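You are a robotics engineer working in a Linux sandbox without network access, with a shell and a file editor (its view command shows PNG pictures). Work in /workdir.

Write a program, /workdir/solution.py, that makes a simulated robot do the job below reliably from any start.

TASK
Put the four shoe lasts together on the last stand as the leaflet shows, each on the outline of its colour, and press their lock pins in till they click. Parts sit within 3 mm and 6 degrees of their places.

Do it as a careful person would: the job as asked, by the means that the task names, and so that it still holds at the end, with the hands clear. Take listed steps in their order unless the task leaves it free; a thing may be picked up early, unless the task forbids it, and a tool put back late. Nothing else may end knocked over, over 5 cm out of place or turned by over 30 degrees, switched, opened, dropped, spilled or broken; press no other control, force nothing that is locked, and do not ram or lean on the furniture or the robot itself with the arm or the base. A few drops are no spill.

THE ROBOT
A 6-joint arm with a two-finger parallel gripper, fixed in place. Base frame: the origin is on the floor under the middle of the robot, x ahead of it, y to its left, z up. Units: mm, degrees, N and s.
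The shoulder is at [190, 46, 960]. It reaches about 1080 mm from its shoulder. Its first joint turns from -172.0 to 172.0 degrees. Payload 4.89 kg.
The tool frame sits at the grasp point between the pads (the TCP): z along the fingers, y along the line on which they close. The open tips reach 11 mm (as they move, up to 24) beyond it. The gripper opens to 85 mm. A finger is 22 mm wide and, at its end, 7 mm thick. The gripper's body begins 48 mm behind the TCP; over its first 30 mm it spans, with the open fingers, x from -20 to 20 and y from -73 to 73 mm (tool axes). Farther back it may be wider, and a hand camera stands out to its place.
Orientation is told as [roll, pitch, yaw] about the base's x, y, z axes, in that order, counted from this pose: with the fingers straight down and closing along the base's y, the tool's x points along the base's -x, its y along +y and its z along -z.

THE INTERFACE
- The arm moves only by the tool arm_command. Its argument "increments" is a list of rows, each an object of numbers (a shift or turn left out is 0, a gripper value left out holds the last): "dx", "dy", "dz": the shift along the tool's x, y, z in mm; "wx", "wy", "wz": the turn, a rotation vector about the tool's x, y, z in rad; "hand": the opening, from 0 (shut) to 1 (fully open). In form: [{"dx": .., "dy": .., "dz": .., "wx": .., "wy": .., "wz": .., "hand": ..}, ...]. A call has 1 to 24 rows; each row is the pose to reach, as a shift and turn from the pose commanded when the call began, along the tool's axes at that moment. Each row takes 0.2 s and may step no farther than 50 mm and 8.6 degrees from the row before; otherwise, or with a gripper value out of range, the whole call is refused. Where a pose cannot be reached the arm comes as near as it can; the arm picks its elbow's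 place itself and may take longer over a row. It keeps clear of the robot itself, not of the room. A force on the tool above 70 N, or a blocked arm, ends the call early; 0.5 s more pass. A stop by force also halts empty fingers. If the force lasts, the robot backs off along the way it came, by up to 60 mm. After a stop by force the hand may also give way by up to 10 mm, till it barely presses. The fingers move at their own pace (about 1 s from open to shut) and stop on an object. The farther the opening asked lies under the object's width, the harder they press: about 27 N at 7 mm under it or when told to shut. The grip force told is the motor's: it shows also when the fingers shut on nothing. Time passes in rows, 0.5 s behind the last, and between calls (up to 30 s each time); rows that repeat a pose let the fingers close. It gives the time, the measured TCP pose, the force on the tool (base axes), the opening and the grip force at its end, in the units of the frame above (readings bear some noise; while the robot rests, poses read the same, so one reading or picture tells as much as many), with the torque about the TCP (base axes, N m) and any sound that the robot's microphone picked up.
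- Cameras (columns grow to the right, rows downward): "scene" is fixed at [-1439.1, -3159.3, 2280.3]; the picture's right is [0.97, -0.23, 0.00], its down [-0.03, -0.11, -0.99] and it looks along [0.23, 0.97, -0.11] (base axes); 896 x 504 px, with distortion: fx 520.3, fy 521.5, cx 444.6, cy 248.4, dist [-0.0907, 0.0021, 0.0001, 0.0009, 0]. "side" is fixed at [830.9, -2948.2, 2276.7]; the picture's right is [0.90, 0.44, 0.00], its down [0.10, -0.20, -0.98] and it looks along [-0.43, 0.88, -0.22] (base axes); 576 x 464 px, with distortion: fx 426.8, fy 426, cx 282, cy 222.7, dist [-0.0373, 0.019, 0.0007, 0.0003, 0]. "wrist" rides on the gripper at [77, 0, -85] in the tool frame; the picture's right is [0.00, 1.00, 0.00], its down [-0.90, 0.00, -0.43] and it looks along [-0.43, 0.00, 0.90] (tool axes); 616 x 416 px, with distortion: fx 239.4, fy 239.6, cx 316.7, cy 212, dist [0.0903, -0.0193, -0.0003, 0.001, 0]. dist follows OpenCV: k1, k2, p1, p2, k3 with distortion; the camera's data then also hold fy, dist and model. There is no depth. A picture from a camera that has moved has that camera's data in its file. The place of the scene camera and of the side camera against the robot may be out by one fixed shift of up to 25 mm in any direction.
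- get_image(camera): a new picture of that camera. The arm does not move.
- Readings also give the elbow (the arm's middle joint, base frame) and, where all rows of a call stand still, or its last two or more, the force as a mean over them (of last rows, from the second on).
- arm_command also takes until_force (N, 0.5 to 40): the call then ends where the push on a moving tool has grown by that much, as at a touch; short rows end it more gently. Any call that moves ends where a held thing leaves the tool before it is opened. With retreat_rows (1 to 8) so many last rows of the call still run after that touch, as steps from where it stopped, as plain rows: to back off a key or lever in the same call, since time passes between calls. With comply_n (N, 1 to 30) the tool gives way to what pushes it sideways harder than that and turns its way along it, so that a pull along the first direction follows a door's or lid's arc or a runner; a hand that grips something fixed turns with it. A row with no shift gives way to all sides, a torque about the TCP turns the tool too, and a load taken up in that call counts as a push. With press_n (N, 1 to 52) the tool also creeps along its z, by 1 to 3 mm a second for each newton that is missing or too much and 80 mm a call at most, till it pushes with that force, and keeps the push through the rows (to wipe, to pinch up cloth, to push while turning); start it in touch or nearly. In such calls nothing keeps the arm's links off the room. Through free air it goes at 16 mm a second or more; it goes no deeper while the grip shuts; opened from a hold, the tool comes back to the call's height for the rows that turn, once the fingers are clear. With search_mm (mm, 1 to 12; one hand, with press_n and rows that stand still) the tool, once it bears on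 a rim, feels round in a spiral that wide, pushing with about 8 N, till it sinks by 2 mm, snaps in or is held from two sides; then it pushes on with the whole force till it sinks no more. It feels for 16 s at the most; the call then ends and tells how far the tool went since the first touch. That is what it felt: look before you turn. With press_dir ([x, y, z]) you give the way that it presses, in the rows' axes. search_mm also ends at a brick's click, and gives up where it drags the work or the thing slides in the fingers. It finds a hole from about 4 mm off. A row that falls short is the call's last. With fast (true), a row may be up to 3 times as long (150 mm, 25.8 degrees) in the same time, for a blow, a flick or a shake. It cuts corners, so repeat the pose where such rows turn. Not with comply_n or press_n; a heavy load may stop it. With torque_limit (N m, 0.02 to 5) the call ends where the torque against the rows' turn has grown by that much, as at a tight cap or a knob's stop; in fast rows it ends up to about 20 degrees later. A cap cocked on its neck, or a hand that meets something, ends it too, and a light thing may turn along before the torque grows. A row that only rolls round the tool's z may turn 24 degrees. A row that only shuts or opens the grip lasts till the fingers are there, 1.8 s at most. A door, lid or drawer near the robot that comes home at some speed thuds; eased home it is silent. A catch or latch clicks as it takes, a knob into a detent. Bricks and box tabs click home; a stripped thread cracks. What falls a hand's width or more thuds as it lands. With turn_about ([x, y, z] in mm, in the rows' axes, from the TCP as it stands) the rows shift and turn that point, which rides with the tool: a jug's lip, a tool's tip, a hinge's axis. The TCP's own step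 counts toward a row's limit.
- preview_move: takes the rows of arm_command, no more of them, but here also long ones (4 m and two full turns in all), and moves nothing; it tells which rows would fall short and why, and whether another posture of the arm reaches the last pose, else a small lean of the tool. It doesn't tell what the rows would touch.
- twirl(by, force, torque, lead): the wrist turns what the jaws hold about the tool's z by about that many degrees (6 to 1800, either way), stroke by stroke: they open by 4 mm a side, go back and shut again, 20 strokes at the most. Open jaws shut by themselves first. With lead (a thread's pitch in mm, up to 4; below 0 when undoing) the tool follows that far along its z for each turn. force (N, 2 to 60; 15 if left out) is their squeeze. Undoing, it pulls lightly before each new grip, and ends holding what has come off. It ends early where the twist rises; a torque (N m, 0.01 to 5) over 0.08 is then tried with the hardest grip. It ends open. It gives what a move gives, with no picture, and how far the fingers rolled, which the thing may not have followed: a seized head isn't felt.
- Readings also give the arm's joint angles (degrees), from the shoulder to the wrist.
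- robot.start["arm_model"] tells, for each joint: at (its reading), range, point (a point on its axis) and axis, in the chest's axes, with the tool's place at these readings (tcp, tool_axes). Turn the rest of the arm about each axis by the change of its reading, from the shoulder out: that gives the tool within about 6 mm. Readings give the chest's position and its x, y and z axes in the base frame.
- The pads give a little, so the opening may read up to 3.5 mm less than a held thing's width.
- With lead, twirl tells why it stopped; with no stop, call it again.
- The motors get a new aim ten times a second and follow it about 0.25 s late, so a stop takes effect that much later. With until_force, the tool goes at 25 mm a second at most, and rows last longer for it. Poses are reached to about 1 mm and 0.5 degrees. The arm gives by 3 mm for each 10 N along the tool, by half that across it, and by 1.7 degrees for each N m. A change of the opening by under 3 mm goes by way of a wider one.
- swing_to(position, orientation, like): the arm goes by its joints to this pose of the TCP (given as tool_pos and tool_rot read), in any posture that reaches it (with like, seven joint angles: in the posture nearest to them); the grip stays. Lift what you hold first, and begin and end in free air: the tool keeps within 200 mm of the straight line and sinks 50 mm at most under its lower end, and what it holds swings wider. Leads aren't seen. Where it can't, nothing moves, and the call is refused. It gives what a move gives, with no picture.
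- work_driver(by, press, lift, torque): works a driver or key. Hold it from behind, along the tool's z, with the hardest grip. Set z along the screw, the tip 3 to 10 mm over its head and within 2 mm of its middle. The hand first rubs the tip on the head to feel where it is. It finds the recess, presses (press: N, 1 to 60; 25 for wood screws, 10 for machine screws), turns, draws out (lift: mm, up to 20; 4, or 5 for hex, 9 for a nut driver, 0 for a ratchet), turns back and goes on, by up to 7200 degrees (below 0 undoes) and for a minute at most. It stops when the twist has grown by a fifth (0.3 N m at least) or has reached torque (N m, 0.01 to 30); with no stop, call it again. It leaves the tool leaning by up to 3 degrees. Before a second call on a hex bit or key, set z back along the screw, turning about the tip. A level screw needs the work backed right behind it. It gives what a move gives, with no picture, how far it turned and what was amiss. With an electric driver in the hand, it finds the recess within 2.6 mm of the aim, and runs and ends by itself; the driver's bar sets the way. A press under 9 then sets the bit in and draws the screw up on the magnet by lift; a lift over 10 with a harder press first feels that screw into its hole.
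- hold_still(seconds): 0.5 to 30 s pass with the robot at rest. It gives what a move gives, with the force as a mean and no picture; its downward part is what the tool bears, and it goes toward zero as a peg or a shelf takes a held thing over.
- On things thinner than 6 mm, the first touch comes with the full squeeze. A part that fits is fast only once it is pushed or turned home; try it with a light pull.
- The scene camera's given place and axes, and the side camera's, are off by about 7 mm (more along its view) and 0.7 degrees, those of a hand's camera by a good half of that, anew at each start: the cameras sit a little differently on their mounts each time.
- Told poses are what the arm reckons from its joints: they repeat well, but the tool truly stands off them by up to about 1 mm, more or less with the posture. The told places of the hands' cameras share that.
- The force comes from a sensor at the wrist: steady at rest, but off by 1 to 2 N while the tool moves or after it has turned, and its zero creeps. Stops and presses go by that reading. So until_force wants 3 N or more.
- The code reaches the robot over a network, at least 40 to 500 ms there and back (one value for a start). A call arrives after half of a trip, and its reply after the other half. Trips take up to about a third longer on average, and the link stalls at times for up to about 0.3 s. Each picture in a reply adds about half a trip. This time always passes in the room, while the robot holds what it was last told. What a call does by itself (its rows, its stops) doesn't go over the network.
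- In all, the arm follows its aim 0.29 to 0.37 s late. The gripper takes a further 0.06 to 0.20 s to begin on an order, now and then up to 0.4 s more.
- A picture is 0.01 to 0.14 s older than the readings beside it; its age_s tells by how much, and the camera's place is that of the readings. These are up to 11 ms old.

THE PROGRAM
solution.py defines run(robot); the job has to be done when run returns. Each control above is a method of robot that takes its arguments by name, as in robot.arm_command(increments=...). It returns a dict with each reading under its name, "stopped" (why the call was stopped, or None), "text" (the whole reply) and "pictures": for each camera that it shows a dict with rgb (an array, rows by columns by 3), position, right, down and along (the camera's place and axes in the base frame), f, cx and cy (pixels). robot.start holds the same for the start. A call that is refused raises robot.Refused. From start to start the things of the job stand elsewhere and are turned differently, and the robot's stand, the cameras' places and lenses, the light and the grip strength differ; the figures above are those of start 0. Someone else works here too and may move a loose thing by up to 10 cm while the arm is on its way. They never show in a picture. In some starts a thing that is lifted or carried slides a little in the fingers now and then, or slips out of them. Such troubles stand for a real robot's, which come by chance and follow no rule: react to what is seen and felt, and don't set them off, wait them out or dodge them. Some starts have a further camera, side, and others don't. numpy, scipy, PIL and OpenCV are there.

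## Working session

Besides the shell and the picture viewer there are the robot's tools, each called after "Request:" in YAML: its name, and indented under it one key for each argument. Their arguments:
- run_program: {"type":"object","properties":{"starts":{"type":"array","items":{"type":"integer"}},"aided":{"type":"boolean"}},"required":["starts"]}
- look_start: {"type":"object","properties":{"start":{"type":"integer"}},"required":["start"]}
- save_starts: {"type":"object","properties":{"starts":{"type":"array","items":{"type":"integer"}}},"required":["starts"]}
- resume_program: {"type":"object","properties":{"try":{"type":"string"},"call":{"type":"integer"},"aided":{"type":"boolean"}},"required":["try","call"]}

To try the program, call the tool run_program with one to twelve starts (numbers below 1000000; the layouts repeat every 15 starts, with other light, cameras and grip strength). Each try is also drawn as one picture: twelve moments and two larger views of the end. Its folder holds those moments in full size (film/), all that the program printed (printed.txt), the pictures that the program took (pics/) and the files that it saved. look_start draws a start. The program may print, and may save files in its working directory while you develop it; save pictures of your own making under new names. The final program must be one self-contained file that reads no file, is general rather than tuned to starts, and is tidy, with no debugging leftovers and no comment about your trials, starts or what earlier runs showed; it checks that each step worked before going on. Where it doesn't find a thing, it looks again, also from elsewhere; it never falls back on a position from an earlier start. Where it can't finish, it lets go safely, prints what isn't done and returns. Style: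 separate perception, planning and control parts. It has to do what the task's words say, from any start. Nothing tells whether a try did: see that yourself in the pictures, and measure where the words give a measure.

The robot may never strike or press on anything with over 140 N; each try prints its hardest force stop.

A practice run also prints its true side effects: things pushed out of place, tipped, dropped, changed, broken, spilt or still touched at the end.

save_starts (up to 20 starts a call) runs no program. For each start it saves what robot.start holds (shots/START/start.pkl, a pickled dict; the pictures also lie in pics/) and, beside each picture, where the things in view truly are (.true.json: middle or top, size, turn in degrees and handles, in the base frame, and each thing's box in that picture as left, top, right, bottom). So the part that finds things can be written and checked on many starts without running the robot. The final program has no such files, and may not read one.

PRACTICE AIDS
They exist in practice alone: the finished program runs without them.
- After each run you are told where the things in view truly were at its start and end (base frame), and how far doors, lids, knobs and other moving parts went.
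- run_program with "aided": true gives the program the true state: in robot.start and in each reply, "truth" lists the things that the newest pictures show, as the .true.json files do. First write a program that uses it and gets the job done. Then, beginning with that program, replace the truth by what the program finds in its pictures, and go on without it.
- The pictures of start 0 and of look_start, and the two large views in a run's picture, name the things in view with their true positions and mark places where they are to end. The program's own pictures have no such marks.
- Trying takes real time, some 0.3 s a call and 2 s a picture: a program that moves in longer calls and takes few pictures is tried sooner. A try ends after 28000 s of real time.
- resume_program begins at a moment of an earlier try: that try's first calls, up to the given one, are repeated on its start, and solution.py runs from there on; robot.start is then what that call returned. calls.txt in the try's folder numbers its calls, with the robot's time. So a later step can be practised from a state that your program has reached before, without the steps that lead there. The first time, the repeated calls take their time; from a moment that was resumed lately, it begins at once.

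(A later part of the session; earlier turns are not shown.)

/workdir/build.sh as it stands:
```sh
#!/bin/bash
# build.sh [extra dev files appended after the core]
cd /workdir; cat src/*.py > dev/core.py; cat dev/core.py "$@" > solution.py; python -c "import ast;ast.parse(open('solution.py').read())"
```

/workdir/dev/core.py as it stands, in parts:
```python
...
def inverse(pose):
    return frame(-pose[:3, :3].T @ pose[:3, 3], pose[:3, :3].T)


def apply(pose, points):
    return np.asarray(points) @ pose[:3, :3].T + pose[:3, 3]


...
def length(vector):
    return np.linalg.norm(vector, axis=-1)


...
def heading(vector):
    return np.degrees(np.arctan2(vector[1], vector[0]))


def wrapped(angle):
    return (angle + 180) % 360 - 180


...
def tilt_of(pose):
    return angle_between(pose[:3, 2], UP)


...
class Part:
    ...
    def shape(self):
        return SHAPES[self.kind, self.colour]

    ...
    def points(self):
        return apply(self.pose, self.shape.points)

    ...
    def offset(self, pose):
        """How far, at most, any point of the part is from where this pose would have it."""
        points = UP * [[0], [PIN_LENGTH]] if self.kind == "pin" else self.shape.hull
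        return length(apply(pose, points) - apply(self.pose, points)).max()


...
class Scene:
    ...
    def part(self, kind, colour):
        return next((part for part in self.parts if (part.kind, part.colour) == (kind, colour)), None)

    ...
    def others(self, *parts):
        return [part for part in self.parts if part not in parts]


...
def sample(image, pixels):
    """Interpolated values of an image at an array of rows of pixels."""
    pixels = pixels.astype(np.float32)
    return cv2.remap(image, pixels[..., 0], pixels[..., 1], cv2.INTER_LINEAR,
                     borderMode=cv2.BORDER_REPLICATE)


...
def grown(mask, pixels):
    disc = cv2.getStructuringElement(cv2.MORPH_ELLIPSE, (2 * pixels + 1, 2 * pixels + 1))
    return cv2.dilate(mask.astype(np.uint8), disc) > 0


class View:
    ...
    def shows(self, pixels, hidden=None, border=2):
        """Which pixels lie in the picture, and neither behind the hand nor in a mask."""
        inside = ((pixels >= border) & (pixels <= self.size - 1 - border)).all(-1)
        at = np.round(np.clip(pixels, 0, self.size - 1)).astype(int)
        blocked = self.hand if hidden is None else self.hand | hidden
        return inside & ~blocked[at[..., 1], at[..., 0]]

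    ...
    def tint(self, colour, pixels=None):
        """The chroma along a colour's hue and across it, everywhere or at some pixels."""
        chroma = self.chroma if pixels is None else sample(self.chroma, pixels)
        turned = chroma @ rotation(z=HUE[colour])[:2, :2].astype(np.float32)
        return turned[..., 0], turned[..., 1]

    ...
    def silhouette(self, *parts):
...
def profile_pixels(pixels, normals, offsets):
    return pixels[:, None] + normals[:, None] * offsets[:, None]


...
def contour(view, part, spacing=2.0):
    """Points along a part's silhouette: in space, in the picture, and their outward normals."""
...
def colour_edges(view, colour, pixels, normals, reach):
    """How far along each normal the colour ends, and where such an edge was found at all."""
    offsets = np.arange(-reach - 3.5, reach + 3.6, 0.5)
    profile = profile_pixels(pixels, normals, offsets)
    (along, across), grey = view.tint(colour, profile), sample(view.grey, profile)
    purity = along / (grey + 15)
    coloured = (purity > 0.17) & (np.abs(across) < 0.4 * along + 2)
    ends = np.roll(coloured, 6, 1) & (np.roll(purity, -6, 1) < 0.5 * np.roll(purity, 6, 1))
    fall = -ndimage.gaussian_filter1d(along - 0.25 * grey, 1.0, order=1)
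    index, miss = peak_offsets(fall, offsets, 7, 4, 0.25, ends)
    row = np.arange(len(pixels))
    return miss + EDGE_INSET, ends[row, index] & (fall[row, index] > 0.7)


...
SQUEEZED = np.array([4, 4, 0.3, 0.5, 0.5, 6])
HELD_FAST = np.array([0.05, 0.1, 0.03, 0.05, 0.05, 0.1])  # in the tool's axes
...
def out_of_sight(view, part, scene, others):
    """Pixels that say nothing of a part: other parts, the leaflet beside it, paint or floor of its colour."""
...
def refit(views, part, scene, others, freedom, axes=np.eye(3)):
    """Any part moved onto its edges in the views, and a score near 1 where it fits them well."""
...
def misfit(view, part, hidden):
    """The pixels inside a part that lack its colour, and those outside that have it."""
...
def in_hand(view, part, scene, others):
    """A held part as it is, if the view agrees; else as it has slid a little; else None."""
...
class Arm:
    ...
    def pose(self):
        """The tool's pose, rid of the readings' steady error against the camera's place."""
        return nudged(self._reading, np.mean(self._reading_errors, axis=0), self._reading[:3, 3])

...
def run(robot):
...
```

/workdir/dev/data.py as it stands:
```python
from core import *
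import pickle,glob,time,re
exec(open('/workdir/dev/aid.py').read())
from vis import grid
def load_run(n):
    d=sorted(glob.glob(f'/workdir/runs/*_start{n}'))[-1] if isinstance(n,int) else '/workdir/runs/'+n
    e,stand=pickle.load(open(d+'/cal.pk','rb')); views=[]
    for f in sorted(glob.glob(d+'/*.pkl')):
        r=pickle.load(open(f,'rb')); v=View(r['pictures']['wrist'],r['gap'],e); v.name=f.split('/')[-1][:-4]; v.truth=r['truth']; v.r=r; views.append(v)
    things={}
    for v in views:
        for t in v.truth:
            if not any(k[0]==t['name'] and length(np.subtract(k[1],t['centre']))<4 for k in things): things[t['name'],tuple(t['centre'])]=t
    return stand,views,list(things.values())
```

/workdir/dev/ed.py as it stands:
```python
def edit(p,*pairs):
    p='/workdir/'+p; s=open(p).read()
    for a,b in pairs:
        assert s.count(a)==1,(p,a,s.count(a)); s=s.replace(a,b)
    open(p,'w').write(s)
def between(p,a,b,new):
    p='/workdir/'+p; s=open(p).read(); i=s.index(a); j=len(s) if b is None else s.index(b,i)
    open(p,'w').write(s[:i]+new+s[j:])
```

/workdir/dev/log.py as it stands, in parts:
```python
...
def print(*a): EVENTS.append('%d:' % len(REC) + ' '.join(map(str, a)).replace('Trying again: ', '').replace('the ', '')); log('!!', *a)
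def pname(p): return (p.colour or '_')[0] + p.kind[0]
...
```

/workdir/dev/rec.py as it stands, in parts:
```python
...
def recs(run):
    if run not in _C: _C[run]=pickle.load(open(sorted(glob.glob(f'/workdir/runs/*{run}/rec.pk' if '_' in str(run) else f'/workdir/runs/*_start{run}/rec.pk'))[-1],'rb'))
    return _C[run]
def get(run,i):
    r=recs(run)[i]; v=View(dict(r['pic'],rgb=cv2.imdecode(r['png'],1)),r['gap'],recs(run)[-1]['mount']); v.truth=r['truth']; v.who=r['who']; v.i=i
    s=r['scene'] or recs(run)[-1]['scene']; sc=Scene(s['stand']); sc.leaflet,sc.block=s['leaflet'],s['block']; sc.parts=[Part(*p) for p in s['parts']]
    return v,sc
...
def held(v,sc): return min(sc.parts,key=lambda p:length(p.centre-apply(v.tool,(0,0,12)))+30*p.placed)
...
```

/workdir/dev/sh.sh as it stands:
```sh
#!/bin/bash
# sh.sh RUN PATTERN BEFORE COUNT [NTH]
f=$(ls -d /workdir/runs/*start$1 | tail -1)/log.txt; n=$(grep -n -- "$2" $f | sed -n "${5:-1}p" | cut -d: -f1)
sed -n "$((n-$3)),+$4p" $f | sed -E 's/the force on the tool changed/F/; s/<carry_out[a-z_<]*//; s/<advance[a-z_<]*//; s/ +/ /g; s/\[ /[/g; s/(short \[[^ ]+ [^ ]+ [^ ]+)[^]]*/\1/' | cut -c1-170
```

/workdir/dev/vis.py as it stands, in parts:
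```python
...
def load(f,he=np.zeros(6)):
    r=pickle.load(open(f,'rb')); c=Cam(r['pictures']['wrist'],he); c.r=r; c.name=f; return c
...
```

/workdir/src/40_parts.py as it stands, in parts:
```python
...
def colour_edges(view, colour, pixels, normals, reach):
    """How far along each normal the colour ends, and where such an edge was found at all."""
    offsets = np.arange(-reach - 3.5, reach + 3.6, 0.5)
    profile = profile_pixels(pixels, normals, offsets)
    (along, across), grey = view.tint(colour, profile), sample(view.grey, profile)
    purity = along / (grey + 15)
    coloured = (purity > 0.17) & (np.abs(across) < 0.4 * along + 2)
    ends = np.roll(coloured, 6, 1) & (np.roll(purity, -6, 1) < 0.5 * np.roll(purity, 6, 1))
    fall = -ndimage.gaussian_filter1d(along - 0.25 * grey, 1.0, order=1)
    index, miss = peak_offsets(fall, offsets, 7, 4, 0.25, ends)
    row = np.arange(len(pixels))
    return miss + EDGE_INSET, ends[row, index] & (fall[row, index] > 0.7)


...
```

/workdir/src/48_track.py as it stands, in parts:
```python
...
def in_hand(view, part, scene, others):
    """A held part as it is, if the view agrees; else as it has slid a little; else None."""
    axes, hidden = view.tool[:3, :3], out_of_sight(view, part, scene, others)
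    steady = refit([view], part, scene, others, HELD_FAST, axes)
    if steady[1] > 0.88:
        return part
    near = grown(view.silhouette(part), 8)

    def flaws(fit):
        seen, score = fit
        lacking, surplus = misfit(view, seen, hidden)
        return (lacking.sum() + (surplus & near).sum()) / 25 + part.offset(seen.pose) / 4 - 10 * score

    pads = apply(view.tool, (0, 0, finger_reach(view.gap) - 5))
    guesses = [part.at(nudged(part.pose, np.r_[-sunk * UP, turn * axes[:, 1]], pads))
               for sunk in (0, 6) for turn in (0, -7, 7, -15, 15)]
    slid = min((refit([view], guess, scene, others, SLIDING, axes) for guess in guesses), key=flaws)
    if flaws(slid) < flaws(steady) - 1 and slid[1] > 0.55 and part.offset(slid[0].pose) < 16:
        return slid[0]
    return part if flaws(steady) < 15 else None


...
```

```bash
cd /workdir && grep -n -E "^!!|^MOVE|^PRESS|^UPDATE" runs/015_start123/log.txt | sed -E 's/ +/ /g; s/\[array.*//' | cut -c1-170 | head -40
```

```text
32:UPDATE 7.1s 16 gf gi yf yi bf bi oi of _p _p _p _p gh yh bh oh []
33:MOVE fit yh [-239.4 313.4 19.3] tilt 0 cost 0.3 lean 0 width 40.1 gap 62 axis [-1. -0. -0.] tip [-20.1 0. 31. ]
46:!! lose yh TRUE-me [ -99.7 -400. -52.9] yaw 95 tilt 0/1
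47:!! Trying again: the yellow heel slipped out of the fingers.
55:UPDATE 2.8s 16 gf gi yf yi bf bi oi of _p _p _p _p gh bh oh yh* []
61:PRESS yh 15 -0.4
62:MOVE fit oh [-57.9 268. 19.3] tilt 0 cost 0.3 lean 0 width 44.7 gap 67 axis [-1. -0. 0.] tip [-22.3 -0. 31. ]
76:!! lose oh TRUE-me [-48.4 -77.9 -34.1] yaw 88 tilt 0/0
77:!! Trying again: the orange heel slipped out of the fingers.
91:UPDATE 1.2s 16 gf gi yf yi bf bi oi of _p _p _p _p gh bh yh* oh/92 []
92:MOVE fit gh [ 154.4 -416.7 19.3] tilt 0 cost 0.3 lean 0 width 37.9 gap 60 axis [1. 0. 0.] tip [-18.9 0. 31. ]
110:!! feel
113:!! slid gh [-0. 0.3 -1.3 0. 3. -0.5] TRUE-me [-0.3 -0.1 0.5] yaw 1 tilt 5/4
127:MOVE fit bh [ 33.3 -462.3 19.3] tilt 0 cost 0.4 lean 0 width 42.4 gap 64 axis [-1. -0. -0.] tip [-21.2 0. 31. ]
141:!! slid bh [-0.9 -0.4 -2.5 3. 0.4 -0. ] TRUE-me [1.8 0.7 1.5] yaw 0 tilt 4/3
154:MOVE park oh [ 7.5 227.8 5.5] tilt 92 cost 30.1 lean 62 width 43.4 gap 65 axis [1. 0. 0.] tip [-21.7 0.1 42. ]
171:!! lose oh TRUE-me [ 1.8 -0.4 21.1] yaw -1 tilt 8/8
178:UPDATE 0.3s 16 gf gi yf yi bf bi oi of _p _p _p _p gh* bh* yh* oh []
179:MOVE fit oh [-173.8 355.7 19.3] tilt 0 cost 0.5 lean 0 width 44.7 gap 67 axis [1. 0. 0.] tip [-22.3 0. 31. ]
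193:!! slid oh None TRUE-me [-13.4 -13.3 -27.4] yaw 0 tilt 33/0
198:!! lose oh TRUE-me [150.9 322.8 -17.1] yaw 45 tilt 33/0
199:!! Trying again: the orange heel has turned in the fingers.
213:UPDATE 1.1s 16 gf gi yf yi bf bi oi of _p _p _p _p gh* bh* yh* oh/92 []
214:!! lose oh TRUE-me [0.4 0.3 0.3] yaw 1 tilt 92/92
236:UPDATE 1.5s 16 gf gi yf yi bf bi oi of _p _p _p _p gh* bh* yh* oh/92 
237:!! lose oh TRUE-me [0.4 0.3 0.5] yaw 0 tilt 92/92
263:UPDATE 1.2s 16 gf gi yf yi bf bi oi of _p _p _p _p gh* bh* yh* oh/92 
264:!! lose oh TRUE-me [0.4 0.2 0.4] yaw 0 tilt 92/92
290:UPDATE 1.0s 16 gf gi yf yi bf bi oi of _p _p _p _p gh* bh* yh* oh/92 
291:!! lose oh TRUE-me [0.5 0.2 0.6] yaw 1 tilt 92/92
313:UPDATE 1.6s 16 gf gi yf yi bf bi oi of _p _p _p _p gh* bh* yh* oh/92 
314:!! Not done, as a heel is missing or cannot be reached. Still to be fitted: orange heel, green forepart, yellow forepart, blue forepart, orange forepart, green instep
```

```bash
cd /workdir/dev && export OMP_NUM_THREADS=1 && ./sh.sh 107 "!! lose gi" 8 22 | grep -v travel; python rec.py raw 015_start107 97 98 99 100
```

```text
 withdraw<release<fit t662 [19.5 132.4 123.7] short [0.2 0.2 -2.8] F [0.1 -0.2 -0.5] gap 58.4 0.2 
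 LOOK 98 fit
 LOOK 99 _views_from<look_at<inspect
 LOOK 100 _views_from<look_at<inspect
 LOOK 101 _views_from<look_at<inspect
!! lose gi TRUE-me [0.7 -0.8 -0.1] yaw 1 tilt 0/0
 refit find_in_place<find_missing_parts<update _p score 0.12 [-2.3 -1.5 -1.9 0. -0.1 0. ] TRUE-me [-208.9 -43.3 -63.7] yaw 0 tilt 0/0
 refit find_in_place<find_missing_parts<update _p score 0.15 [-1.8 0.6 -1.5 -0. -0. 0. ] TRUE-me [-108.3 -149.3 -58.2] yaw 0 tilt 0/0
 refit find_in_place<find_missing_parts<update _p score -0.00 [2.6 -0. -3. -0. 0. 0. ] TRUE-me [-112.6 -60.7 -56.6] yaw 0 tilt 0/0
UPDATE 0.6s 16 gf* yi* bf* bi* of* _p _p _p _p gh* yh* oh* bh* yf* oi* gi [array([16.2, -132. , 0. ])]
MOVE fit gi [-43.3 -182.6 2.9] tilt 0 cost 6.2 lean 0 width 31.8 gap 42 axis [0. -1. -0.] tip [17. -0. 14.]
 LOOK 102 approach
!! lose yi TRUE-me [-0.2 -0.9 -0.1] yaw 0 tilt 0/0
!! lose yf TRUE-me [0.5 -1.6 -0.1] yaw 1 tilt 0/0
!! lose gi TRUE-me [-83.4 -57.8 33.9] yaw 151 tilt 0/0
!! Trying again: something has been moved.
 LOOK 103 _views_from<look_at<follow_leads<recover
```

View /workdir/m.png

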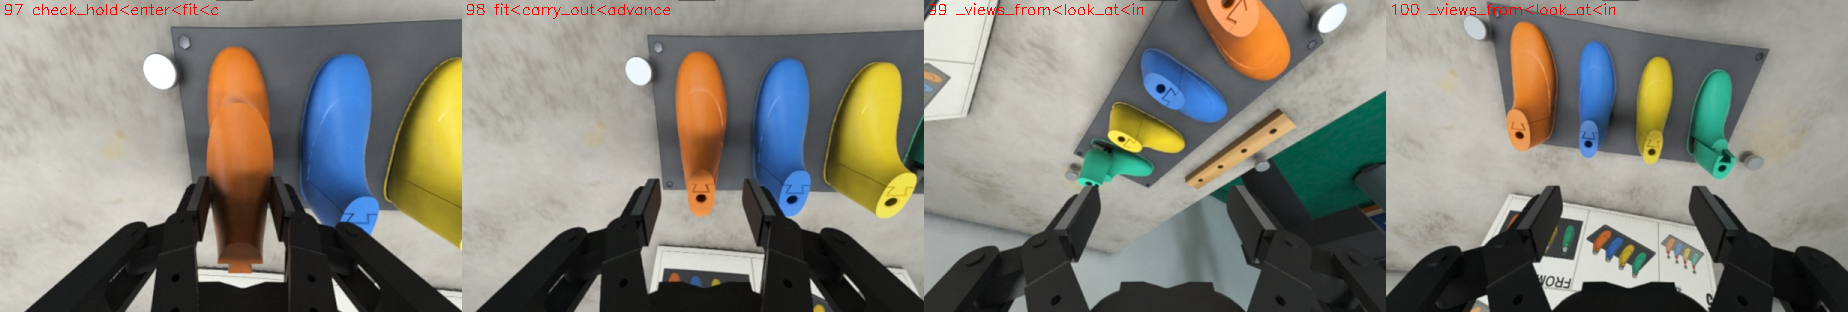

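```bash
cd /workdir/dev && export OMP_NUM_THREADS=1 && ./sh.sh 107 "MOVE fit gi" -10 36; python - <<'EOF'
from rec import *
R=recs('015_start107'); last=None
for i,r in enumerate(R[:130]):
    for t in r['truth']:
        if t['name']=='green last heel':
            s=(tuple(t['centre']),t['yaw'],t['tilt'])
            if s!=last: print(i,r['who'][:25],s); last=s
EOF
```

```text
0 _find_stand<begin ((885.0, -8.0, 774.0), -32.0, 0)
21 grip<fit<carry_out<advanc ((884.0, -7.0, 774.0), -32.0, 0)
22 check_hold<carry_over<fit ((785.0, -3.0, 814.0), -179.0, 1)
23 check_hold<enter<fit<carr ((785.0, -3.0, 788.0), -179.0, 0)
24 fit<carry_out<advance ((785.0, -2.0, 786.0), -179.0, 0)
57 fit<carry_out<advance ((785.0, -2.0, 786.0), -180.0, 0)
73 check_hold<enter<fit<carr ((785.0, -3.0, 786.0), -180.0, 1)
74 check_hold<carry_over<fit ((785.0, -2.0, 786.0), -180.0, 0)
75 check_hold<enter<fit<carr ((785.0, -2.0, 787.0), -180.0, 1)
76 check_hold<carry_over<fit ((721.0, -3.0, 809.0), -179.0, 7)
77 check_hold<enter<fit<carr ((784.0, -3.0, 808.0), -179.0, 0)
78 fit<carry_out<advance ((786.0, -3.0, 808.0), -179.0, 2)./sh.sh: line 4: n--10: arithmetic syntax error in expression (error token is "10")
```

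```bash
cd /workdir/dev && export OMP_NUM_THREADS=1 && ./sh.sh 107 "MOVE fit gi" 0 45 | tail -36; python rec.py held 015_start107 72 73 74 75 76 77
```

```text
 refit grip<fit gi score 0.99 [0.4 -0.2 -0.4 -0. 0.7 -0.3] TRUE-me [0.5 -0.1 0.1] yaw 0 tilt 0/1
 carry<carry_over<fit t492 [75.8 -132. 113.3] short [1.3 0.3 0.5] F [1.6 -0.6 -1.1] gap 37.2 30.1 
 LOOK 72 check_hold<carry_over<fit
 refit in_hand<check_hold<carry_over gi score 0.78 [-0.1 0. -0. -0. 0. -0. ] TRUE-me [0.8 -1.1 -0.4] yaw -0 tilt 1/0
 enter<fit t494 [17.2 -131.5 108.5] short [-0.1 -0.2 -0.3] F [1.3 -0.8 -0.8] gap 37.2 30.6 
 lower<enter<fit t496 [17.1 -131.4 97.4] short [-0. -0.3 0.6] F [0.3 -0.3 -0.5] gap 37.2 31.3 
 lower<enter<fit t498 [17.2 -131.6 85.9] short [-0.1 -0.1 0.1] F [0.2 0.3 0. ] gap 37.2 30.8 
 LOOK 73 check_hold<enter<fit
 refit in_hand<check_hold<enter gi score 0.53 [-0.1 0. -0. 0. 0. -0. ] TRUE-me [-0.2 -0.5 -0. ] yaw 0 tilt 0/0
!! slid gi [0.5 -0.1 -0.6 -1.1 2.9 -1.4] TRUE-me [-1.2 -0.9 -0.1] yaw 2 tilt 0/3
 fit t500 [16.9 -131.5 112.8] short [0.3 -0.1 -0.6] F [0.1 0.1 -0.7] gap 37.2 31.6 
 carry<carry_over<fit t502 [78.4 -132.1 113.6] short [-0.3 0.5 0.2] F [0.5 -0.2 -0.2] gap 37.2 30.7 
 LOOK 74 check_hold<carry_over<fit
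 refit in_hand<check_hold<carry_over gi score 0.71 [-0. 0. 0. -0. -0. 0.2] TRUE-me [-0.7 -1.2 -0.3] yaw 1 tilt 4/0
 enter<fit t504 [18.3 -131.6 109.8] short [-0.2 0.1 0.4] F [0. 0.3 -0.4] gap 37.2 30.4 
 lower<enter<fit t507 [18.1 -131.9 97.1] short [0. 0.4 -0.3] F [-0.2 -0.2 0.1] gap 37.2 31.4 
 lower<enter<fit t508 [18.1 -131.6 91.3] short [-0. 0.1 4.9] F [0. 0.5 -0.1] gap 37.2 30.7 row 7: F 
 feel_in<enter<fit t515 [19.4 -132.8 80.5] short [-1.1 1.2 -10.8] F [-0.3 -0.5 0.8] gap 37.2 30.8 row 2: it sank and bears again, or is 
!! feel
 LOOK 75 check_hold<enter<fit
 refit in_hand<check_hold<enter gi score 0.31 [0. 0.3 0. -0. -0. 0.1] TRUE-me [-3.7 -1.2 -5.8] yaw 1 tilt 18/1
!! slid gi [-2.9 0.2 -2. 0.1 -14. 0.5] TRUE-me [0.8 -1.1 -0.4] yaw 1 tilt 18/15
 fit t518 [19. -132.9 114.5] short [0.4 0.1 -0.1] F [0.2 0.1 -1.9] gap 37.2 30.5 
 carry<carry_over<fit t520 [72.4 -130.9 114.4] short [-0.2 -0.5 -0.2] F [0.5 0.6 -1.3] gap 37.2 30.4 
 LOOK 76 check_hold<carry_over<fit
 refit in_hand<check_hold<carry_over gi score 0.90 [0.1 -0.1 -0. 0. -0. -0. ] TRUE-me [-0. -1.3 0.1] yaw 1 tilt 3/0
 enter<fit t521 [13.7 -131.7 110.3] short [-0.2 0.4 -0.3] F [-0.4 1.2 -1.1] gap 37.2 30.9 
 lower<enter<fit t523 [13.2 -131.6 100. ] short [0.3 0.3 1.4] F [-0.2 -0.2 3.4] gap 37.2 30.9 
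 lower<enter<fit t526 [13.5 -131.5 87.2] short [-0. 0.2 -0.4] F [-0.3 0.3 -0.9] gap 37.2 30.5 
 LOOK 77 check_hold<enter<fit
 refit in_hand<check_hold<enter gi score 0.66 [-0. 0. 0. 0. -0. 0.1] TRUE-me [0.3 -0.5 -0.4] yaw 1 tilt 3/0
 lower<set_down<fit t529 [13.1 -130.8 47.9] short [0.3 -0.6 1.8] F [-1.1 0.2 4.6] gap 37.2 30.5 
 grip<release<fit t531 [13.1 -130.8 48.1] short [0. -0. 0.2] F [-0.5 0.4 0. ] gap 58.8 0.1 
 withdraw<release<fit t533 [13.3 -130.9 125.4] short [-0.2 0.1 -2.7] F [-0.3 0.1 -1. ] gap 58.8 0.0 
 LOOK 78 fit
MOVE fit yi [-114.4 81.3 2.8] tilt 0 cost 1.2 lean 0 width 40.7 gap 56 axis [0. -1. -0.] tip [18. -0.1 2. ]
```

View /workdir/m.png

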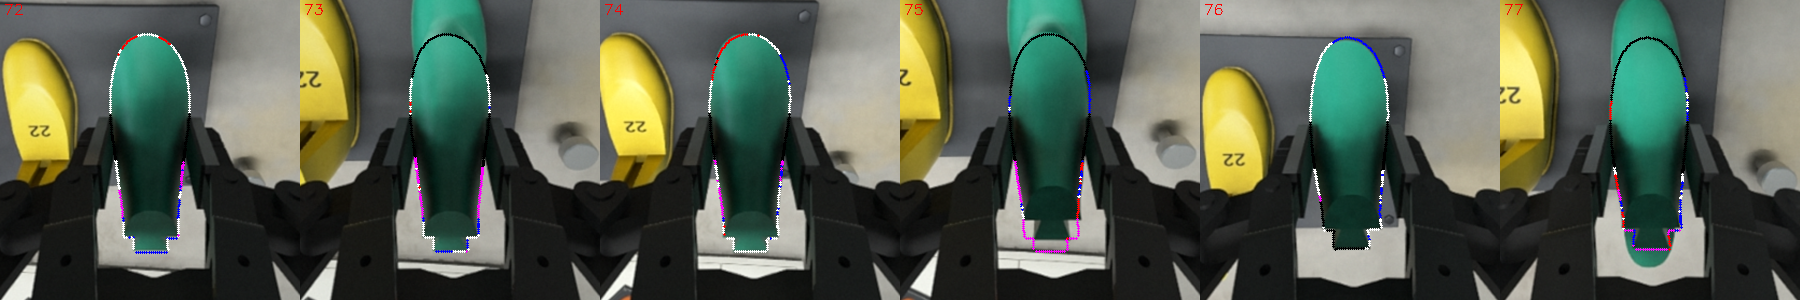

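```bash
cd /workdir/dev && export OMP_NUM_THREADS=1 && cat t15.py | head -20; python - <<'EOF'
from rec import *
v,sc=get('015_start107',72); p=held(v,sc)
P,q,nn=contour(v,p); m,good=colour_edges(v,p.colour,q,nn,2.5); sh=v.shows(q+3*nn)&v.shows(q-2*nn)
off=np.arange(-5,4.1,1)
np.set_printoptions(precision=0)
for k in list(np.where(sh&~good)[0][::5])+list(np.where(sh&good&(m<-.8))[0][::8]):
    pr=profile_pixels(q[k:k+1],nn[k:k+1],off); a,c=v.tint('green',pr); print(good[k],'%.1f'%m[k],'g',sample(v.grey,pr)[0],'a',a[0],'c',c[0][:5])
start=pickle.load(open(sorted(glob.glob('/workdir/shots/*/start.pkl'))[0],'rb'))
print([s.split('/')[-2] for s in glob.glob('/workdir/shots/*/start.pkl')])
EOF
grep -E "grip<grip" ../runs/015_start123/log.txt | cut -c1-200 | awk '{print $(NF-1), $NF}' | tr '\n' ';'
```

```text
from data import *
import sys
L=pickle.load(open('layouts.pk','rb'))
def scene_of(n):
    l=L[n]; sc=Scene(levelled(l['stand'])); sc.leaflet=l['leaflet']; sc.block=l['block']; sc.parts=[Part(k,c,p) for k,c,p,t in l['parts']]
    return sc,Kinematics(pickle.load(open(f'/workdir/shots/{n}/start.pkl','rb')))
def desc(m,room,t):
    g=m.grasp; tool=m.part.pose@g.pose; load=apply(inverse(g.pose),m.part.shape.hull)
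    t1=time.time(); r=room.route(tool,shifted(m.goal@g.pose,UP*((ENTRY[m.part.kind] if (m.action=='fit') else 0)+20)),g.width,load)
    s='%s%s:%s c%.0f'%((m.part.colour or ' ')[0],m.part.kind[0],m.action,m.cost)
    if g.lean>1: s+=' l%d'%g.lean
    ax=abs(wrapped(2*(heading(g.pose[:3,1])-(0 if m.part.kind=='heel' else 90))))/2
    if ax>1 and m.part.kind!='pin': s+=' ax%d'%ax
    if m.gap-g.width<14: s+=' op%d'%(m.gap-g.width)
    if r is None: s+=' NOROUTE'
    elif len(r)>3: s+=' via'
    if time.time()-t>2: s+=' %.0f+%.0fs'%(t1-t,time.time()-t1)
    return s if len(s)>9 or m.cost>4 else ''
if __name__=='__main__':
  for n in map(int,sys.argv[1:]):
False -0.7 g [17. 19. 20. 21. 32. 63. 85. 85. 66. 34.] a [6. 3. 3. 3. 4. 4. 5. 6. 6. 7.] c [ 0. -0. -0.  1.  3.]
False -1.5 g [22. 25. 27. 29. 38. 64. 82. 85. 85. 84.] a [6. 5. 4. 4. 4. 5. 5. 6. 6. 5.] c [-1. -0. -0.  0.  2.]
False -1.9 g [19. 22. 24. 26. 34. 58. 83. 85. 82. 66.] a [6. 4. 3. 2. 3. 5. 5. 5. 5. 6.] c [-1.  0. -0. -1.  0.]
False -1.5 g [29. 35. 40. 46. 55. 71. 87. 91. 81. 65.] a [6. 6. 7. 6. 6. 6. 6. 5. 5. 5.] c [-1. -1. -1. -1.  1.]
False -1.6 g [ 33.  39.  45.  52.  62.  78.  92.  99. 103. 107.] a [8. 7. 7. 7. 6. 4. 4. 4. 4. 3.] c [-1. -1. -1. -1.  0.]
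False -0.9 g [ 48.  55.  63.  74. 101. 152. 188. 194. 194. 193.] a [12. 14. 15. 15. 11.  6.  2.  0. -0. -1.] c [-8. -9. -9. -8. -7.]
False -1.0 g [ 50.  58.  66.  75.  99. 147. 188. 196. 194. 193.] a [12. 13. 13. 12. 10.  6.  1. -1. -1. -0.] c [-8. -8. -9. -9. -8.]
False -1.1 g [ 47.  57.  67.  78. 103. 150. 189. 192. 190. 190.] a [ 9. 10. 10.  9.  7.  4.  1. -1. -2. -2.] c [ -9. -10. -10. -10.  -9.]
True -1.5 g [23. 26. 30. 31. 39. 63. 83. 87. 88. 87.] a [6. 6. 5. 4. 4. 6. 6. 6. 6. 6.] c [-1. -1. -0.  0.  2.]
True -1.4 g [ 41.  50.  59.  68.  88. 136. 183. 186. 185. 183.] a [ 9.  8.  7.  6.  6.  3.  1. -1. -1. -2.] c [-2. -2. -1. -2. -1.]
True -1.0 g [ 52.  53.  52.  73. 128. 171. 178. 175. 174. 174.] a [27. 27. 25. 17.  8.  2. -2. -3. -3. -2.] c [-1. -1. -3. -3. -3.]
True -1.3 g [ 74.  75.  75.  99. 151. 175. 174. 172. 170. 166.] a [51. 50. 43. 30. 14.  3. -2. -3. -3. -3.] c [ 1.  1. -1. -1. -1.]
True -1.3 g [ 87.  89.  89. 111. 158. 179. 179. 177. 176. 173.] a [63. 63. 56. 38. 19.  6.  0. -1. -2. -1.] c [ 0.  0. -0. -1. -1.]
['3', '8', '5', '9', '2', '11', '13', '6', '14', '7', '0', '10', '12', '4', '1']
40.0 27.5;44.4 26.5;37.5 27.2;42.1 26.5;42.3 26.2;44.4 26.3;
```

```bash
cd /workdir/dev && export OMP_NUM_THREADS=1 && cat > t28.py <<'EOF'
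from rec import *
import core
from multiprocessing import Pool
def one(run):
    R=recs(run); H=None; out=[]
    for i,r in enumerate(R[:130]):
        if r['who'].startswith('grip'):
            v,sc=get(run,i); p=held(v,sc); H=None
            if p.kind!='pin': H=inverse(v.tool)@refit([v],p,sc,sc.others(p),SQUEEZED)[0].pose; key=p.kind,p.colour
        elif r['who'].startswith(('check_hold','view_hold','enter')) and H is not None:
            v,sc=get(run,i); p=sc.part(*key); p.pose=v.tool@H; s=in_hand(v,p,sc,sc.others(p)); q=s or p
            ts=[t for t in v.truth if p.kind in t['name'] and p.colour in t['name']]
            if not ts: continue
            mid=(p.shape.points.min(0)+p.shape.points.max(0))/2
            e=ts[0]['centre']-apply(q.pose,mid); ent='enter' in r['who']
            out.append((run[-3:],i,pname(p),ent,s is None,p.offset(q.pose),e,ts[0]['tilt']-tilt_of(q.pose),wrapped(ts[0]['yaw']-heading(q.pose[:3,0])),refit([v],q,sc,sc.others(p),HELD_FAST)[1]))
            if not ent or p.offset(q.pose)>4.5: H=inverse(v.tool)@q.pose
    return out
O=sum(Pool(2).map(one,[d.split('/')[-1] for a in sys.argv[1:] for d in sorted(glob.glob('/workdir/runs/'+a+'*'))]),[])
for o in O:
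    if o[4] or length(o[6])>2.3 or abs(o[7])>2 or (o[3] and o[5]>2): print(*o[:5],'off %.1f'%o[5],o[6],'%.1f %.1f s%.2f'%o[7:])
for ent in (False,True):
    A=[o for o in O if o[3]==ent and not o[4]]; print(ent,len(A),'rms %.2f tilt %.2f yaw %.2f score %.2f changed %d'%(np.sqrt(np.mean([o[6]@o[6] for o in A])),np.std([o[7] for o in A]),np.std([o[8] for o in A]),np.mean([o[9] for o in A]),sum(o[5]>0 for o in A)))
EOF
python t28.py 014 015; cd ..; python - <<'EOF'
exec(open('dev/ed.py').read())
edit('src/40_parts.py',('''    ends = np.roll(coloured, 6, 1) & (np.roll(purity, -6, 1) < 0.5 * np.roll(purity, 6, 1))
''','''    shaded = (purity > 0.08) & (grey < 75) & (2.2 * grey < np.roll(grey, -10, 1))
    ends = np.roll(coloured, 6, 1) & (np.roll(purity, -6, 1) < 0.5 * np.roll(purity, 6, 1))
    ends |= np.roll(shaded, 6, 1) & np.roll(purity < 0.1, -4, 1)
'''))
EOF
./build.sh dev/log.py; cd dev; python t28.py 014 015
```

```text
101 45 bf True False off 0.0 [-0.3  0.4  0.5] 5.9 0.2 s0.90
107 74 gi False True off 0.0 [ -2.6  13.6 -35.5] -0.2 -34.0 s0.01
107 75 gi True True off 0.0 [ -2.1  13.3 -36.1] -0.4 -34.0 s0.03
107 73 gi True False off 3.0 [-1.2 -0.9 -0.1] -3.3 1.7 s0.64
107 75 gi True False off 12.0 [ 0.8 -1.  -0.2] 3.4 0.7 s0.78
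107 76 gi False False off 0.0 [ 0.1 -1.2  0.2] 2.4 0.7 s0.88
107 77 gi True False off 0.0 [ 0.4 -0.4 -0.2] 2.4 0.7 s0.64
121 69 gi True False off 2.1 [ 0.3  0.1 -0.1] 0.5 0.6 s0.77
121 73 bi False False off 3.2 [-0.9 -0.1 -0.9] -2.5 0.9 s0.75
121 74 bi False False off 0.0 [-1.2  0.3 -0.5] 3.9 1.3 s0.78
121 75 bi True False off 3.0 [ 1.  -0.4  0. ] 1.4 0.2 s0.92
122 17 yh False False off 6.2 [-0.8 -2.2  0.9] -4.6 -0.0 s0.74
122 18 yh False False off 0.0 [ 0.  -1.6  0.4] 5.6 -0.0 s0.72
122 19 yh True False off 9.4 [0.3 0.7 2.7] -9.5 -0.0 s0.96
122 83 bi True False off 0.0 [ 0.  -0.1 -5.7] 0.1 0.9 s0.32
123 30 gh False False off 0.0 [-0.2  0.7 -0.8] 2.8 0.1 s0.88
123 31 gh True False off 2.8 [-0.3 -0.1  0.5] 0.9 0.9 s0.93
123 37 bh False False off 4.3 [1.8 0.7 1.5] 0.8 0.2 s0.96
123 49 oh False True off 0.0 [-13.4 -13.3 -27.4] 32.8 0.1 s0.07
124 22 yh False False off 0.0 [ 0.7 -2.2  0.3] -0.3 0.9 s0.91
124 91 oi False False off 6.9 [-0.2 -2.9 -1. ] 0.5 3.1 s0.98
124 92 oi False False off 0.0 [-0.2 -3.  -0.6] 1.9 3.0 s0.99
126 67 bi False False off 3.7 [-1.5 -0.9 -1.8] -3.8 0.7 s0.56
126 68 bi False False off 0.0 [-0.3 -0.3 -0.7] 3.6 1.0 s0.57
126 69 bi True False off 0.0 [-0.6 -0.4 -1.2] 3.9 1.0 s0.51
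126 74 gi True False off 7.6 [-3.6 -0.2 -1.3] -7.4 1.9 s0.59
126 76 gi False False off 0.0 [-0.4 -0.6 -1.5] 2.7 0.5 s0.54
126 77 gi True False off 0.0 [-0.6 -0.3 -1.1] 2.7 1.0 s0.52
False 165 rms 1.20 tilt 1.04 yaw 0.64 score 0.93 changed 25
True 140 rms 1.23 tilt 1.39 yaw 0.40 score 0.91 changed 9
101 45 bf True False off 0.0 [-0.3  0.4  0.5] 5.9 0.2 s0.90
107 74 gi False True off 0.0 [ -2.4  13.6 -35.5] -0.3 -34.2 s0.02
107 75 gi True True off 0.0 [ -1.9  13.3 -36.1] -0.4 -34.1 s0.03
107 75 gi True False off 12.2 [ 1.5 -0.8 -0.6] 1.6 0.4 s0.92
107 77 gi True False off 4.2 [-1.7 -0.4 -2. ] 1.1 0.3 s0.74
122 17 yh False False off 6.2 [-0.8 -2.2  0.9] -4.6 -0.0 s0.74
122 18 yh False False off 0.0 [ 0.  -1.6  0.4] 5.6 -0.0 s0.72
122 19 yh True False off 9.4 [0.3 0.7 2.7] -9.5 -0.0 s0.96
122 83 bi True False off 0.0 [ 0.5 -0.2 -5.8] -0.1 0.7 s0.55
123 30 gh False False off 0.0 [-0.2  0.7 -0.8] 2.8 0.1 s0.88
123 31 gh True False off 2.8 [-0.3 -0.1  0.5] 0.9 0.9 s0.93
123 37 bh False False off 4.6 [1.8 0.8 1.7] 0.6 0.0 s0.96
123 49 oh False True off 0.0 [-13.4 -13.3 -27.4] 32.8 0.1 s0.07
124 22 yh False False off 0.0 [ 0.7 -2.2  0.3] -0.3 0.9 s0.91
124 91 oi False False off 6.9 [-0.2 -2.9 -1. ] 0.5 3.1 s0.98
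124 92 oi False False off 0.0 [-0.2 -3.  -0.6] 1.9 3.0 s0.99
126 76 gi False False off 0.0 [ 0.1 -0.5 -1.7] 2.2 0.1 s0.82
False 165 rms 1.19 tilt 0.86 yaw 0.61 score 0.95 changed 22
True 140 rms 1.22 tilt 1.12 yaw 0.32 score 0.94 changed 7
```

```bash
cd /workdir/dev && export OMP_NUM_THREADS=1 && python rec.py held 015_start122 16 17 18 19 82 83; ./sh.sh 122 "LOOK 16" 0 18 | grep -E "refit|!!"; ./sh.sh 122 "LOOK 83" 6 10
```

```text
 refit grip<fit yh score 0.93 [0.5 0.1 -0.1 -0.4 -0.1 0. ] TRUE-me [0.3 0.2 -0.3] yaw -0 tilt 0/0
 refit in_hand<check_hold<carry_over yh score 0.85 [0.1 0.1 -0. 0. -0. -0.1] TRUE-me [-0.5 -0.3 -0.6] yaw 0 tilt 1/1
!! slid yh [0.3 1.6 -1.4 -6.1 0.7 0.2] TRUE-me [-0.8 -2.2 0.9] yaw -0 tilt 1/6
 refit in_hand<check_hold<carry_over yh score 0.71 [0. 0. -0. 0. 0. -0.] TRUE-me [0. -1.7 0.5] yaw -0 tilt 6/0
!! feel
 refit in_hand<check_hold<enter yh score 0.40 [0.1 0. -0. -0. 0. -0. ] TRUE-me [-0.1 -1.6 1.1] yaw 0 tilt 1/1
!! slid yh [-0.3 -1.9 -1.6 10.5 0.5 0.1] TRUE-me [0.3 0.7 2.7] yaw -0 tilt 1/10
!! slid bi [0.5 -0.4 -0.5 -0.1 2.9 -0.7] TRUE-me [-0.7 0.2 -0.5] yaw 1 tilt 1/3
 enter<fit t554 [20.4 43.7 109.4] short [-0.6 0.2 0.2] F [-1.1 1.8 -1.6] gap 38.3 27.6 
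 lower<enter<fit t556 [19.4 44. 97.4] short [0.4 -0.1 0.2] F [0.5 0.7 -0.2] gap 38.3 27.4 
 lower<enter<fit t558 [19.3 44. 97.3] short [0.5 -0.1 11.1] F [-0.2 0. 0.3] gap 38.3 27.5 row 4: F 
 feel_in<enter<fit t566 [19.6 42.1 52.6] short [-0.5 1.4 -44.7] F [-1.7 0. 1.3] gap 38.3 27.5 row 2: it sank and bears again, or is 
!! feel
 LOOK 83 check_hold<enter<fit
 refit in_hand<check_hold<enter bi score 0.32 [-0. 0.1 -0. -0. -0. 0.1] TRUE-me [0.1 -0.1 -5.7] yaw 1 tilt 1/1
 lower<set_down<fit t568 [19.6 43.1 52.3] short [0.2 0.8 7.6] F [1.6 0.1 1.1] gap 38.3 27.9 row 6: F 
 grip<release<fit t570 [19.6 43.1 52.3] short [0. 0. 0.] F [0.8 -0.1 0.4] gap 60.1 0.0 
 withdraw<release<fit t571 [18.9 43.2 132.3] short [0.7 -0.1 0.] F [0.7 0. -0.9] gap 60.1 0.1 
```

View /workdir/m.png

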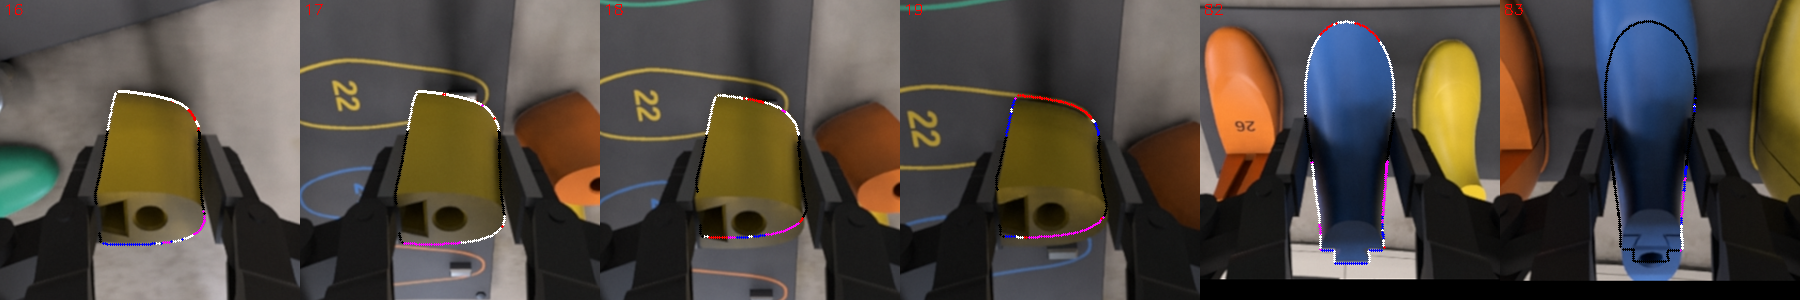

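```bash
cd /workdir/dev && export OMP_NUM_THREADS=1 && python - <<'EOF'
from rec import *
off=np.arange(-5,4.1,1)
np.set_printoptions(precision=0)
for i,col in ((17,'yellow'),(82,'blue')):
  v,sc=get('015_start122',i); p=held(v,sc)
  P,q,nn=contour(v,p); m,good=colour_edges(v,p.colour,q,nn,2.5); sh=v.shows(q+3*nn)&v.shows(q-2*nn)
  for k in list(np.where(sh&~good)[0][::5]):
    pr=profile_pixels(q[k:k+1],nn[k:k+1],off); a,c=v.tint(col,pr); print(good[k],'%.1f'%m[k],'g',sample(v.grey,pr)[0],'a',a[0],'c',c[0][:5])
  hid=out_of_sight(v,p,sc,sc.others(p)); l,s=misfit(v,p,hid); print(l.sum(),(s&grown(v.silhouette(p),8)).sum())
EOF
```

```text
False -1.5 g [ 80.  79.  80.  80.  81.  89.  98. 104. 105. 106.] a [70. 69. 67. 65. 61. 58. 53. 51. 50. 49.] c [-3. -3. -4. -4. -4.]
False -1.2 g [ 97.  98.  98. 100. 100. 100. 101. 100. 100.  98.] a [ 16.  16.  15.  11.   6.  -2.  -9. -14. -15. -11.] c [-0. -0. -1. -1.  0.]
False -0.9 g [ 99. 101. 102. 103. 105. 106. 107. 107. 108. 112.] a [ 14.  14.  14.  13.   8.   1.  -9. -14. -10.   2.] c [ 0. -1. -1. -0.  1.]
False -1.0 g [101. 101. 103. 104. 105. 106. 106. 105. 114. 134.] a [10. 11. 11.  9.  4. -4. -9. -8.  4. 18.] c [0. 0. 0. 1. 1.]
False -1.0 g [100. 100. 103. 105. 106. 106. 105. 113. 134. 148.] a [ 7.  8.  8.  8.  4. -1. -2.  9. 23. 30.] c [ 0.  1.  0. -0.  1.]
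False -1.4 g [ 98.  99. 100. 101. 102. 103. 107. 123. 140. 136.] a [ 6.  6.  5.  3. -1. -4.  1. 14. 24. 22.] c [1. 1. 2. 1. 2.]
146 0
False -0.7 g [25. 28. 28. 30. 46. 66. 77. 74. 57. 34.] a [ 6.  8. 10. 12. 12. 10. 10.  9. 10. 12.] c [4. 4. 4. 4. 3.]
False -3.6 g [19. 22. 24. 26. 32. 49. 68. 76. 77. 78.] a [-0. -4. -5. -6. -4.  1.  6.  9.  9. 10.] c [-1. -1. -1. -1. -1.]
False -3.2 g [20. 22. 24. 24. 32. 54. 72. 77. 77. 73.] a [-1. -3. -4. -3. -0.  4.  7.  9.  9.  9.] c [-1. -0. -0. -1. -1.]
False -0.7 g [24. 27. 27. 29. 44. 65. 76. 70. 50. 26.] a [ 5.  7. 10. 11. 11. 10. 10. 10. 11. 12.] c [5. 5. 4. 4. 3.]
False -3.6 g [21. 24. 26. 29. 40. 59. 74. 77. 78. 79.] a [-2. -5. -6. -6. -3.  2.  6.  9.  9. 10.] c [-1. -2. -2. -2. -1.]
False -2.0 g [ 29.  34.  39.  47.  68. 110. 148. 162. 163. 163.] a [ -4.  -7.  -9. -10.  -8.  -5.  -1.  -0.   0.   1.] c [-1. -3. -3. -3. -2.]
False -1.8 g [ 32.  37.  41.  46.  64. 108. 149. 164. 164. 163.] a [ -4.  -5.  -8.  -9. -10.  -6.  -2.  -2.  -1.  -1.] c [-2. -3. -2. -2. -2.]
False -1.8 g [ 38.  44.  51.  59.  77. 118. 157. 169. 170. 171.] a [ 0. -2. -4. -6. -8. -5. -3. -2. -2. -1.] c [-1. -1. -2. -2. -2.]
False -1.7 g [ 39.  45.  52.  60.  75. 116. 159. 172. 172. 170.] a [ 1. -1. -3. -6. -8. -6. -3. -2. -2. -2.] c [-1. -2. -3. -3. -2.]
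False -1.7 g [ 42.  49.  58.  67.  82. 114. 150. 166. 169. 168.] a [-0. -1. -2. -4. -5. -4. -3. -2. -2. -1.] c [-2. -2. -2. -2. -2.]
False -1.8 g [ 44.  51.  59.  67.  82. 114. 150. 166. 168. 168.] a [ 2. -0. -2. -3. -5. -5. -2. -1. -1. -1.] c [-1. -1. -2. -3. -3.]
False -1.7 g [ 39.  46.  54.  62.  73. 101. 140. 163. 169. 170.] a [ 1. -0. -2. -3. -5. -6. -4. -2. -1. -1.] c [-1. -2. -3. -3. -3.]
False -1.8 g [ 42.  50.  57.  66.  80. 111. 147. 162. 164. 163.] a [ 3.  1. -1. -3. -4. -4. -2. -1. -2. -2.] c [-1. -2. -3. -3. -3.]
False -1.0 g [144. 146. 144. 146. 153. 169. 183. 188. 188. 189.] a [21. 21. 20. 18. 14. 10.  5.  3.  1.  1.] c [1. 1. 1. 2. 1.]
146 1
```

```bash
cd /workdir && export OMP_NUM_THREADS=1 && python - <<'EOF'
exec(open('dev/ed.py').read())
edit('src/40_parts.py',('shaded = (purity > 0.08) & (grey < 75)','shaded = (grey < 75)'),('np.roll(purity < 0.1, -4, 1)','np.roll(purity < 0.14, -4, 1)'))
edit('src/48_track.py',('.sum()) / 25 + part','.sum()) / 80 + part'),('flaws(steady) < 15','flaws(steady) < 5'))
EOF
./build.sh dev/log.py; cd dev; python t28.py 014 015
```

```text
101 45 bf True False off 0.0 [-0.3  0.4  0.5] 5.9 0.2 s0.90
107 74 gi False True off 0.0 [ -2.4  13.6 -35.5] -0.3 -34.2 s0.02
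107 75 gi True True off 0.0 [ -1.9  13.3 -36.1] -0.4 -34.1 s0.03
107 75 gi True False off 12.3 [ 1.6 -0.8 -0.6] 1.4 0.4 s0.99
107 77 gi True False off 4.1 [-1.6 -0.4 -1.9] 1.4 0.3 s0.72
120 93 oi False False off 0.0 [ 1.9 -0.3 -0.2] 2.7 2.8 s0.86
120 94 oi False False off 0.0 [ 0.8 -0.4 -0.6] -2.8 2.4 s0.85
122 18 yh False False off 6.0 [ 0.  -1.5  0.7] 5.4 0.0 s0.73
122 19 yh True False off 9.1 [0.3 0.8 2.7] -9.5 0.0 s0.94
122 83 bi True False off 0.0 [ 1.  -0.2 -5.4] -1.6 0.2 s0.67
123 30 gh False False off 0.0 [-0.2  0.7 -0.8] 2.8 0.1 s0.89
123 31 gh True False off 2.8 [-0.3 -0.1  0.5] 0.9 0.9 s0.93
123 37 bh False False off 4.3 [1.8 0.7 1.5] 0.9 0.2 s0.95
123 49 oh False True off 0.0 [-13.4 -13.3 -27.4] 32.8 0.1 s0.07
124 22 yh False False off 0.0 [ 0.7 -2.2  0.3] -0.3 0.9 s0.91
124 91 oi False False off 6.9 [-0.2 -2.9 -1. ] 0.5 3.1 s0.98
124 92 oi False False off 0.0 [-0.2 -3.  -0.6] 1.9 3.0 s0.99
False 165 rms 1.17 tilt 0.78 yaw 0.67 score 0.96 changed 18
True 140 rms 1.20 tilt 1.10 yaw 0.30 score 0.95 changed 6
```

```bash
cd /workdir && export OMP_NUM_THREADS=1 && python - <<'EOF'
exec(open('dev/ed.py').read())
edit('src/40_parts.py',('coloured = (purity > 0.17)','coloured = (purity > 0.1)'))
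EOF
./build.sh dev/log.py; cd dev; python t28.py 014 015; grep -l "find_coloured_parts" t*.py
```

```text
101 45 bf True False off 0.0 [-0.3  0.4  0.5] 5.9 0.2 s0.90
107 74 gi False True off 0.0 [ -2.4  13.6 -35.5] -0.3 -34.2 s0.03
107 75 gi True True off 0.0 [ -1.9  13.3 -36.1] -0.4 -34.1 s0.03
107 75 gi True False off 12.3 [ 1.6 -0.8 -0.6] 1.4 0.4 s0.99
107 77 gi True False off 4.3 [-1.7 -0.5 -2. ] 1.2 0.3 s0.75
120 93 oi False False off 0.0 [ 1.9 -0.3 -0.2] 2.7 2.8 s0.86
120 94 oi False False off 0.0 [ 0.8 -0.4 -0.6] -2.8 2.4 s0.85
122 18 yh False False off 6.0 [ 0.  -1.5  0.7] 5.4 0.0 s0.73
122 19 yh True False off 8.9 [0.4 0.7 2.7] -9.4 -0.0 s0.94
122 83 bi True False off 0.0 [ 1.  -0.2 -5.4] -1.6 0.2 s0.77
123 30 gh False False off 0.0 [-0.2  0.7 -0.8] 2.8 0.1 s0.89
123 31 gh True False off 2.9 [-0.3 -0.1  0.6] 0.9 0.9 s0.93
123 37 bh False False off 4.1 [1.8 0.6 1.4] 1.0 0.2 s0.95
123 49 oh False True off 0.0 [-13.4 -13.3 -27.4] 32.8 0.1 s0.07
124 22 yh False False off 0.0 [ 0.7 -2.2  0.3] -0.3 0.9 s0.91
124 91 oi False False off 6.9 [-0.2 -2.8 -0.9] 0.5 3.0 s0.98
124 92 oi False False off 0.0 [-0.2 -2.9 -0.5] 1.8 2.9 s0.99
False 165 rms 1.16 tilt 0.78 yaw 0.66 score 0.96 changed 18
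True 140 rms 1.20 tilt 1.10 yaw 0.31 score 0.95 changed 6
t10.py
```

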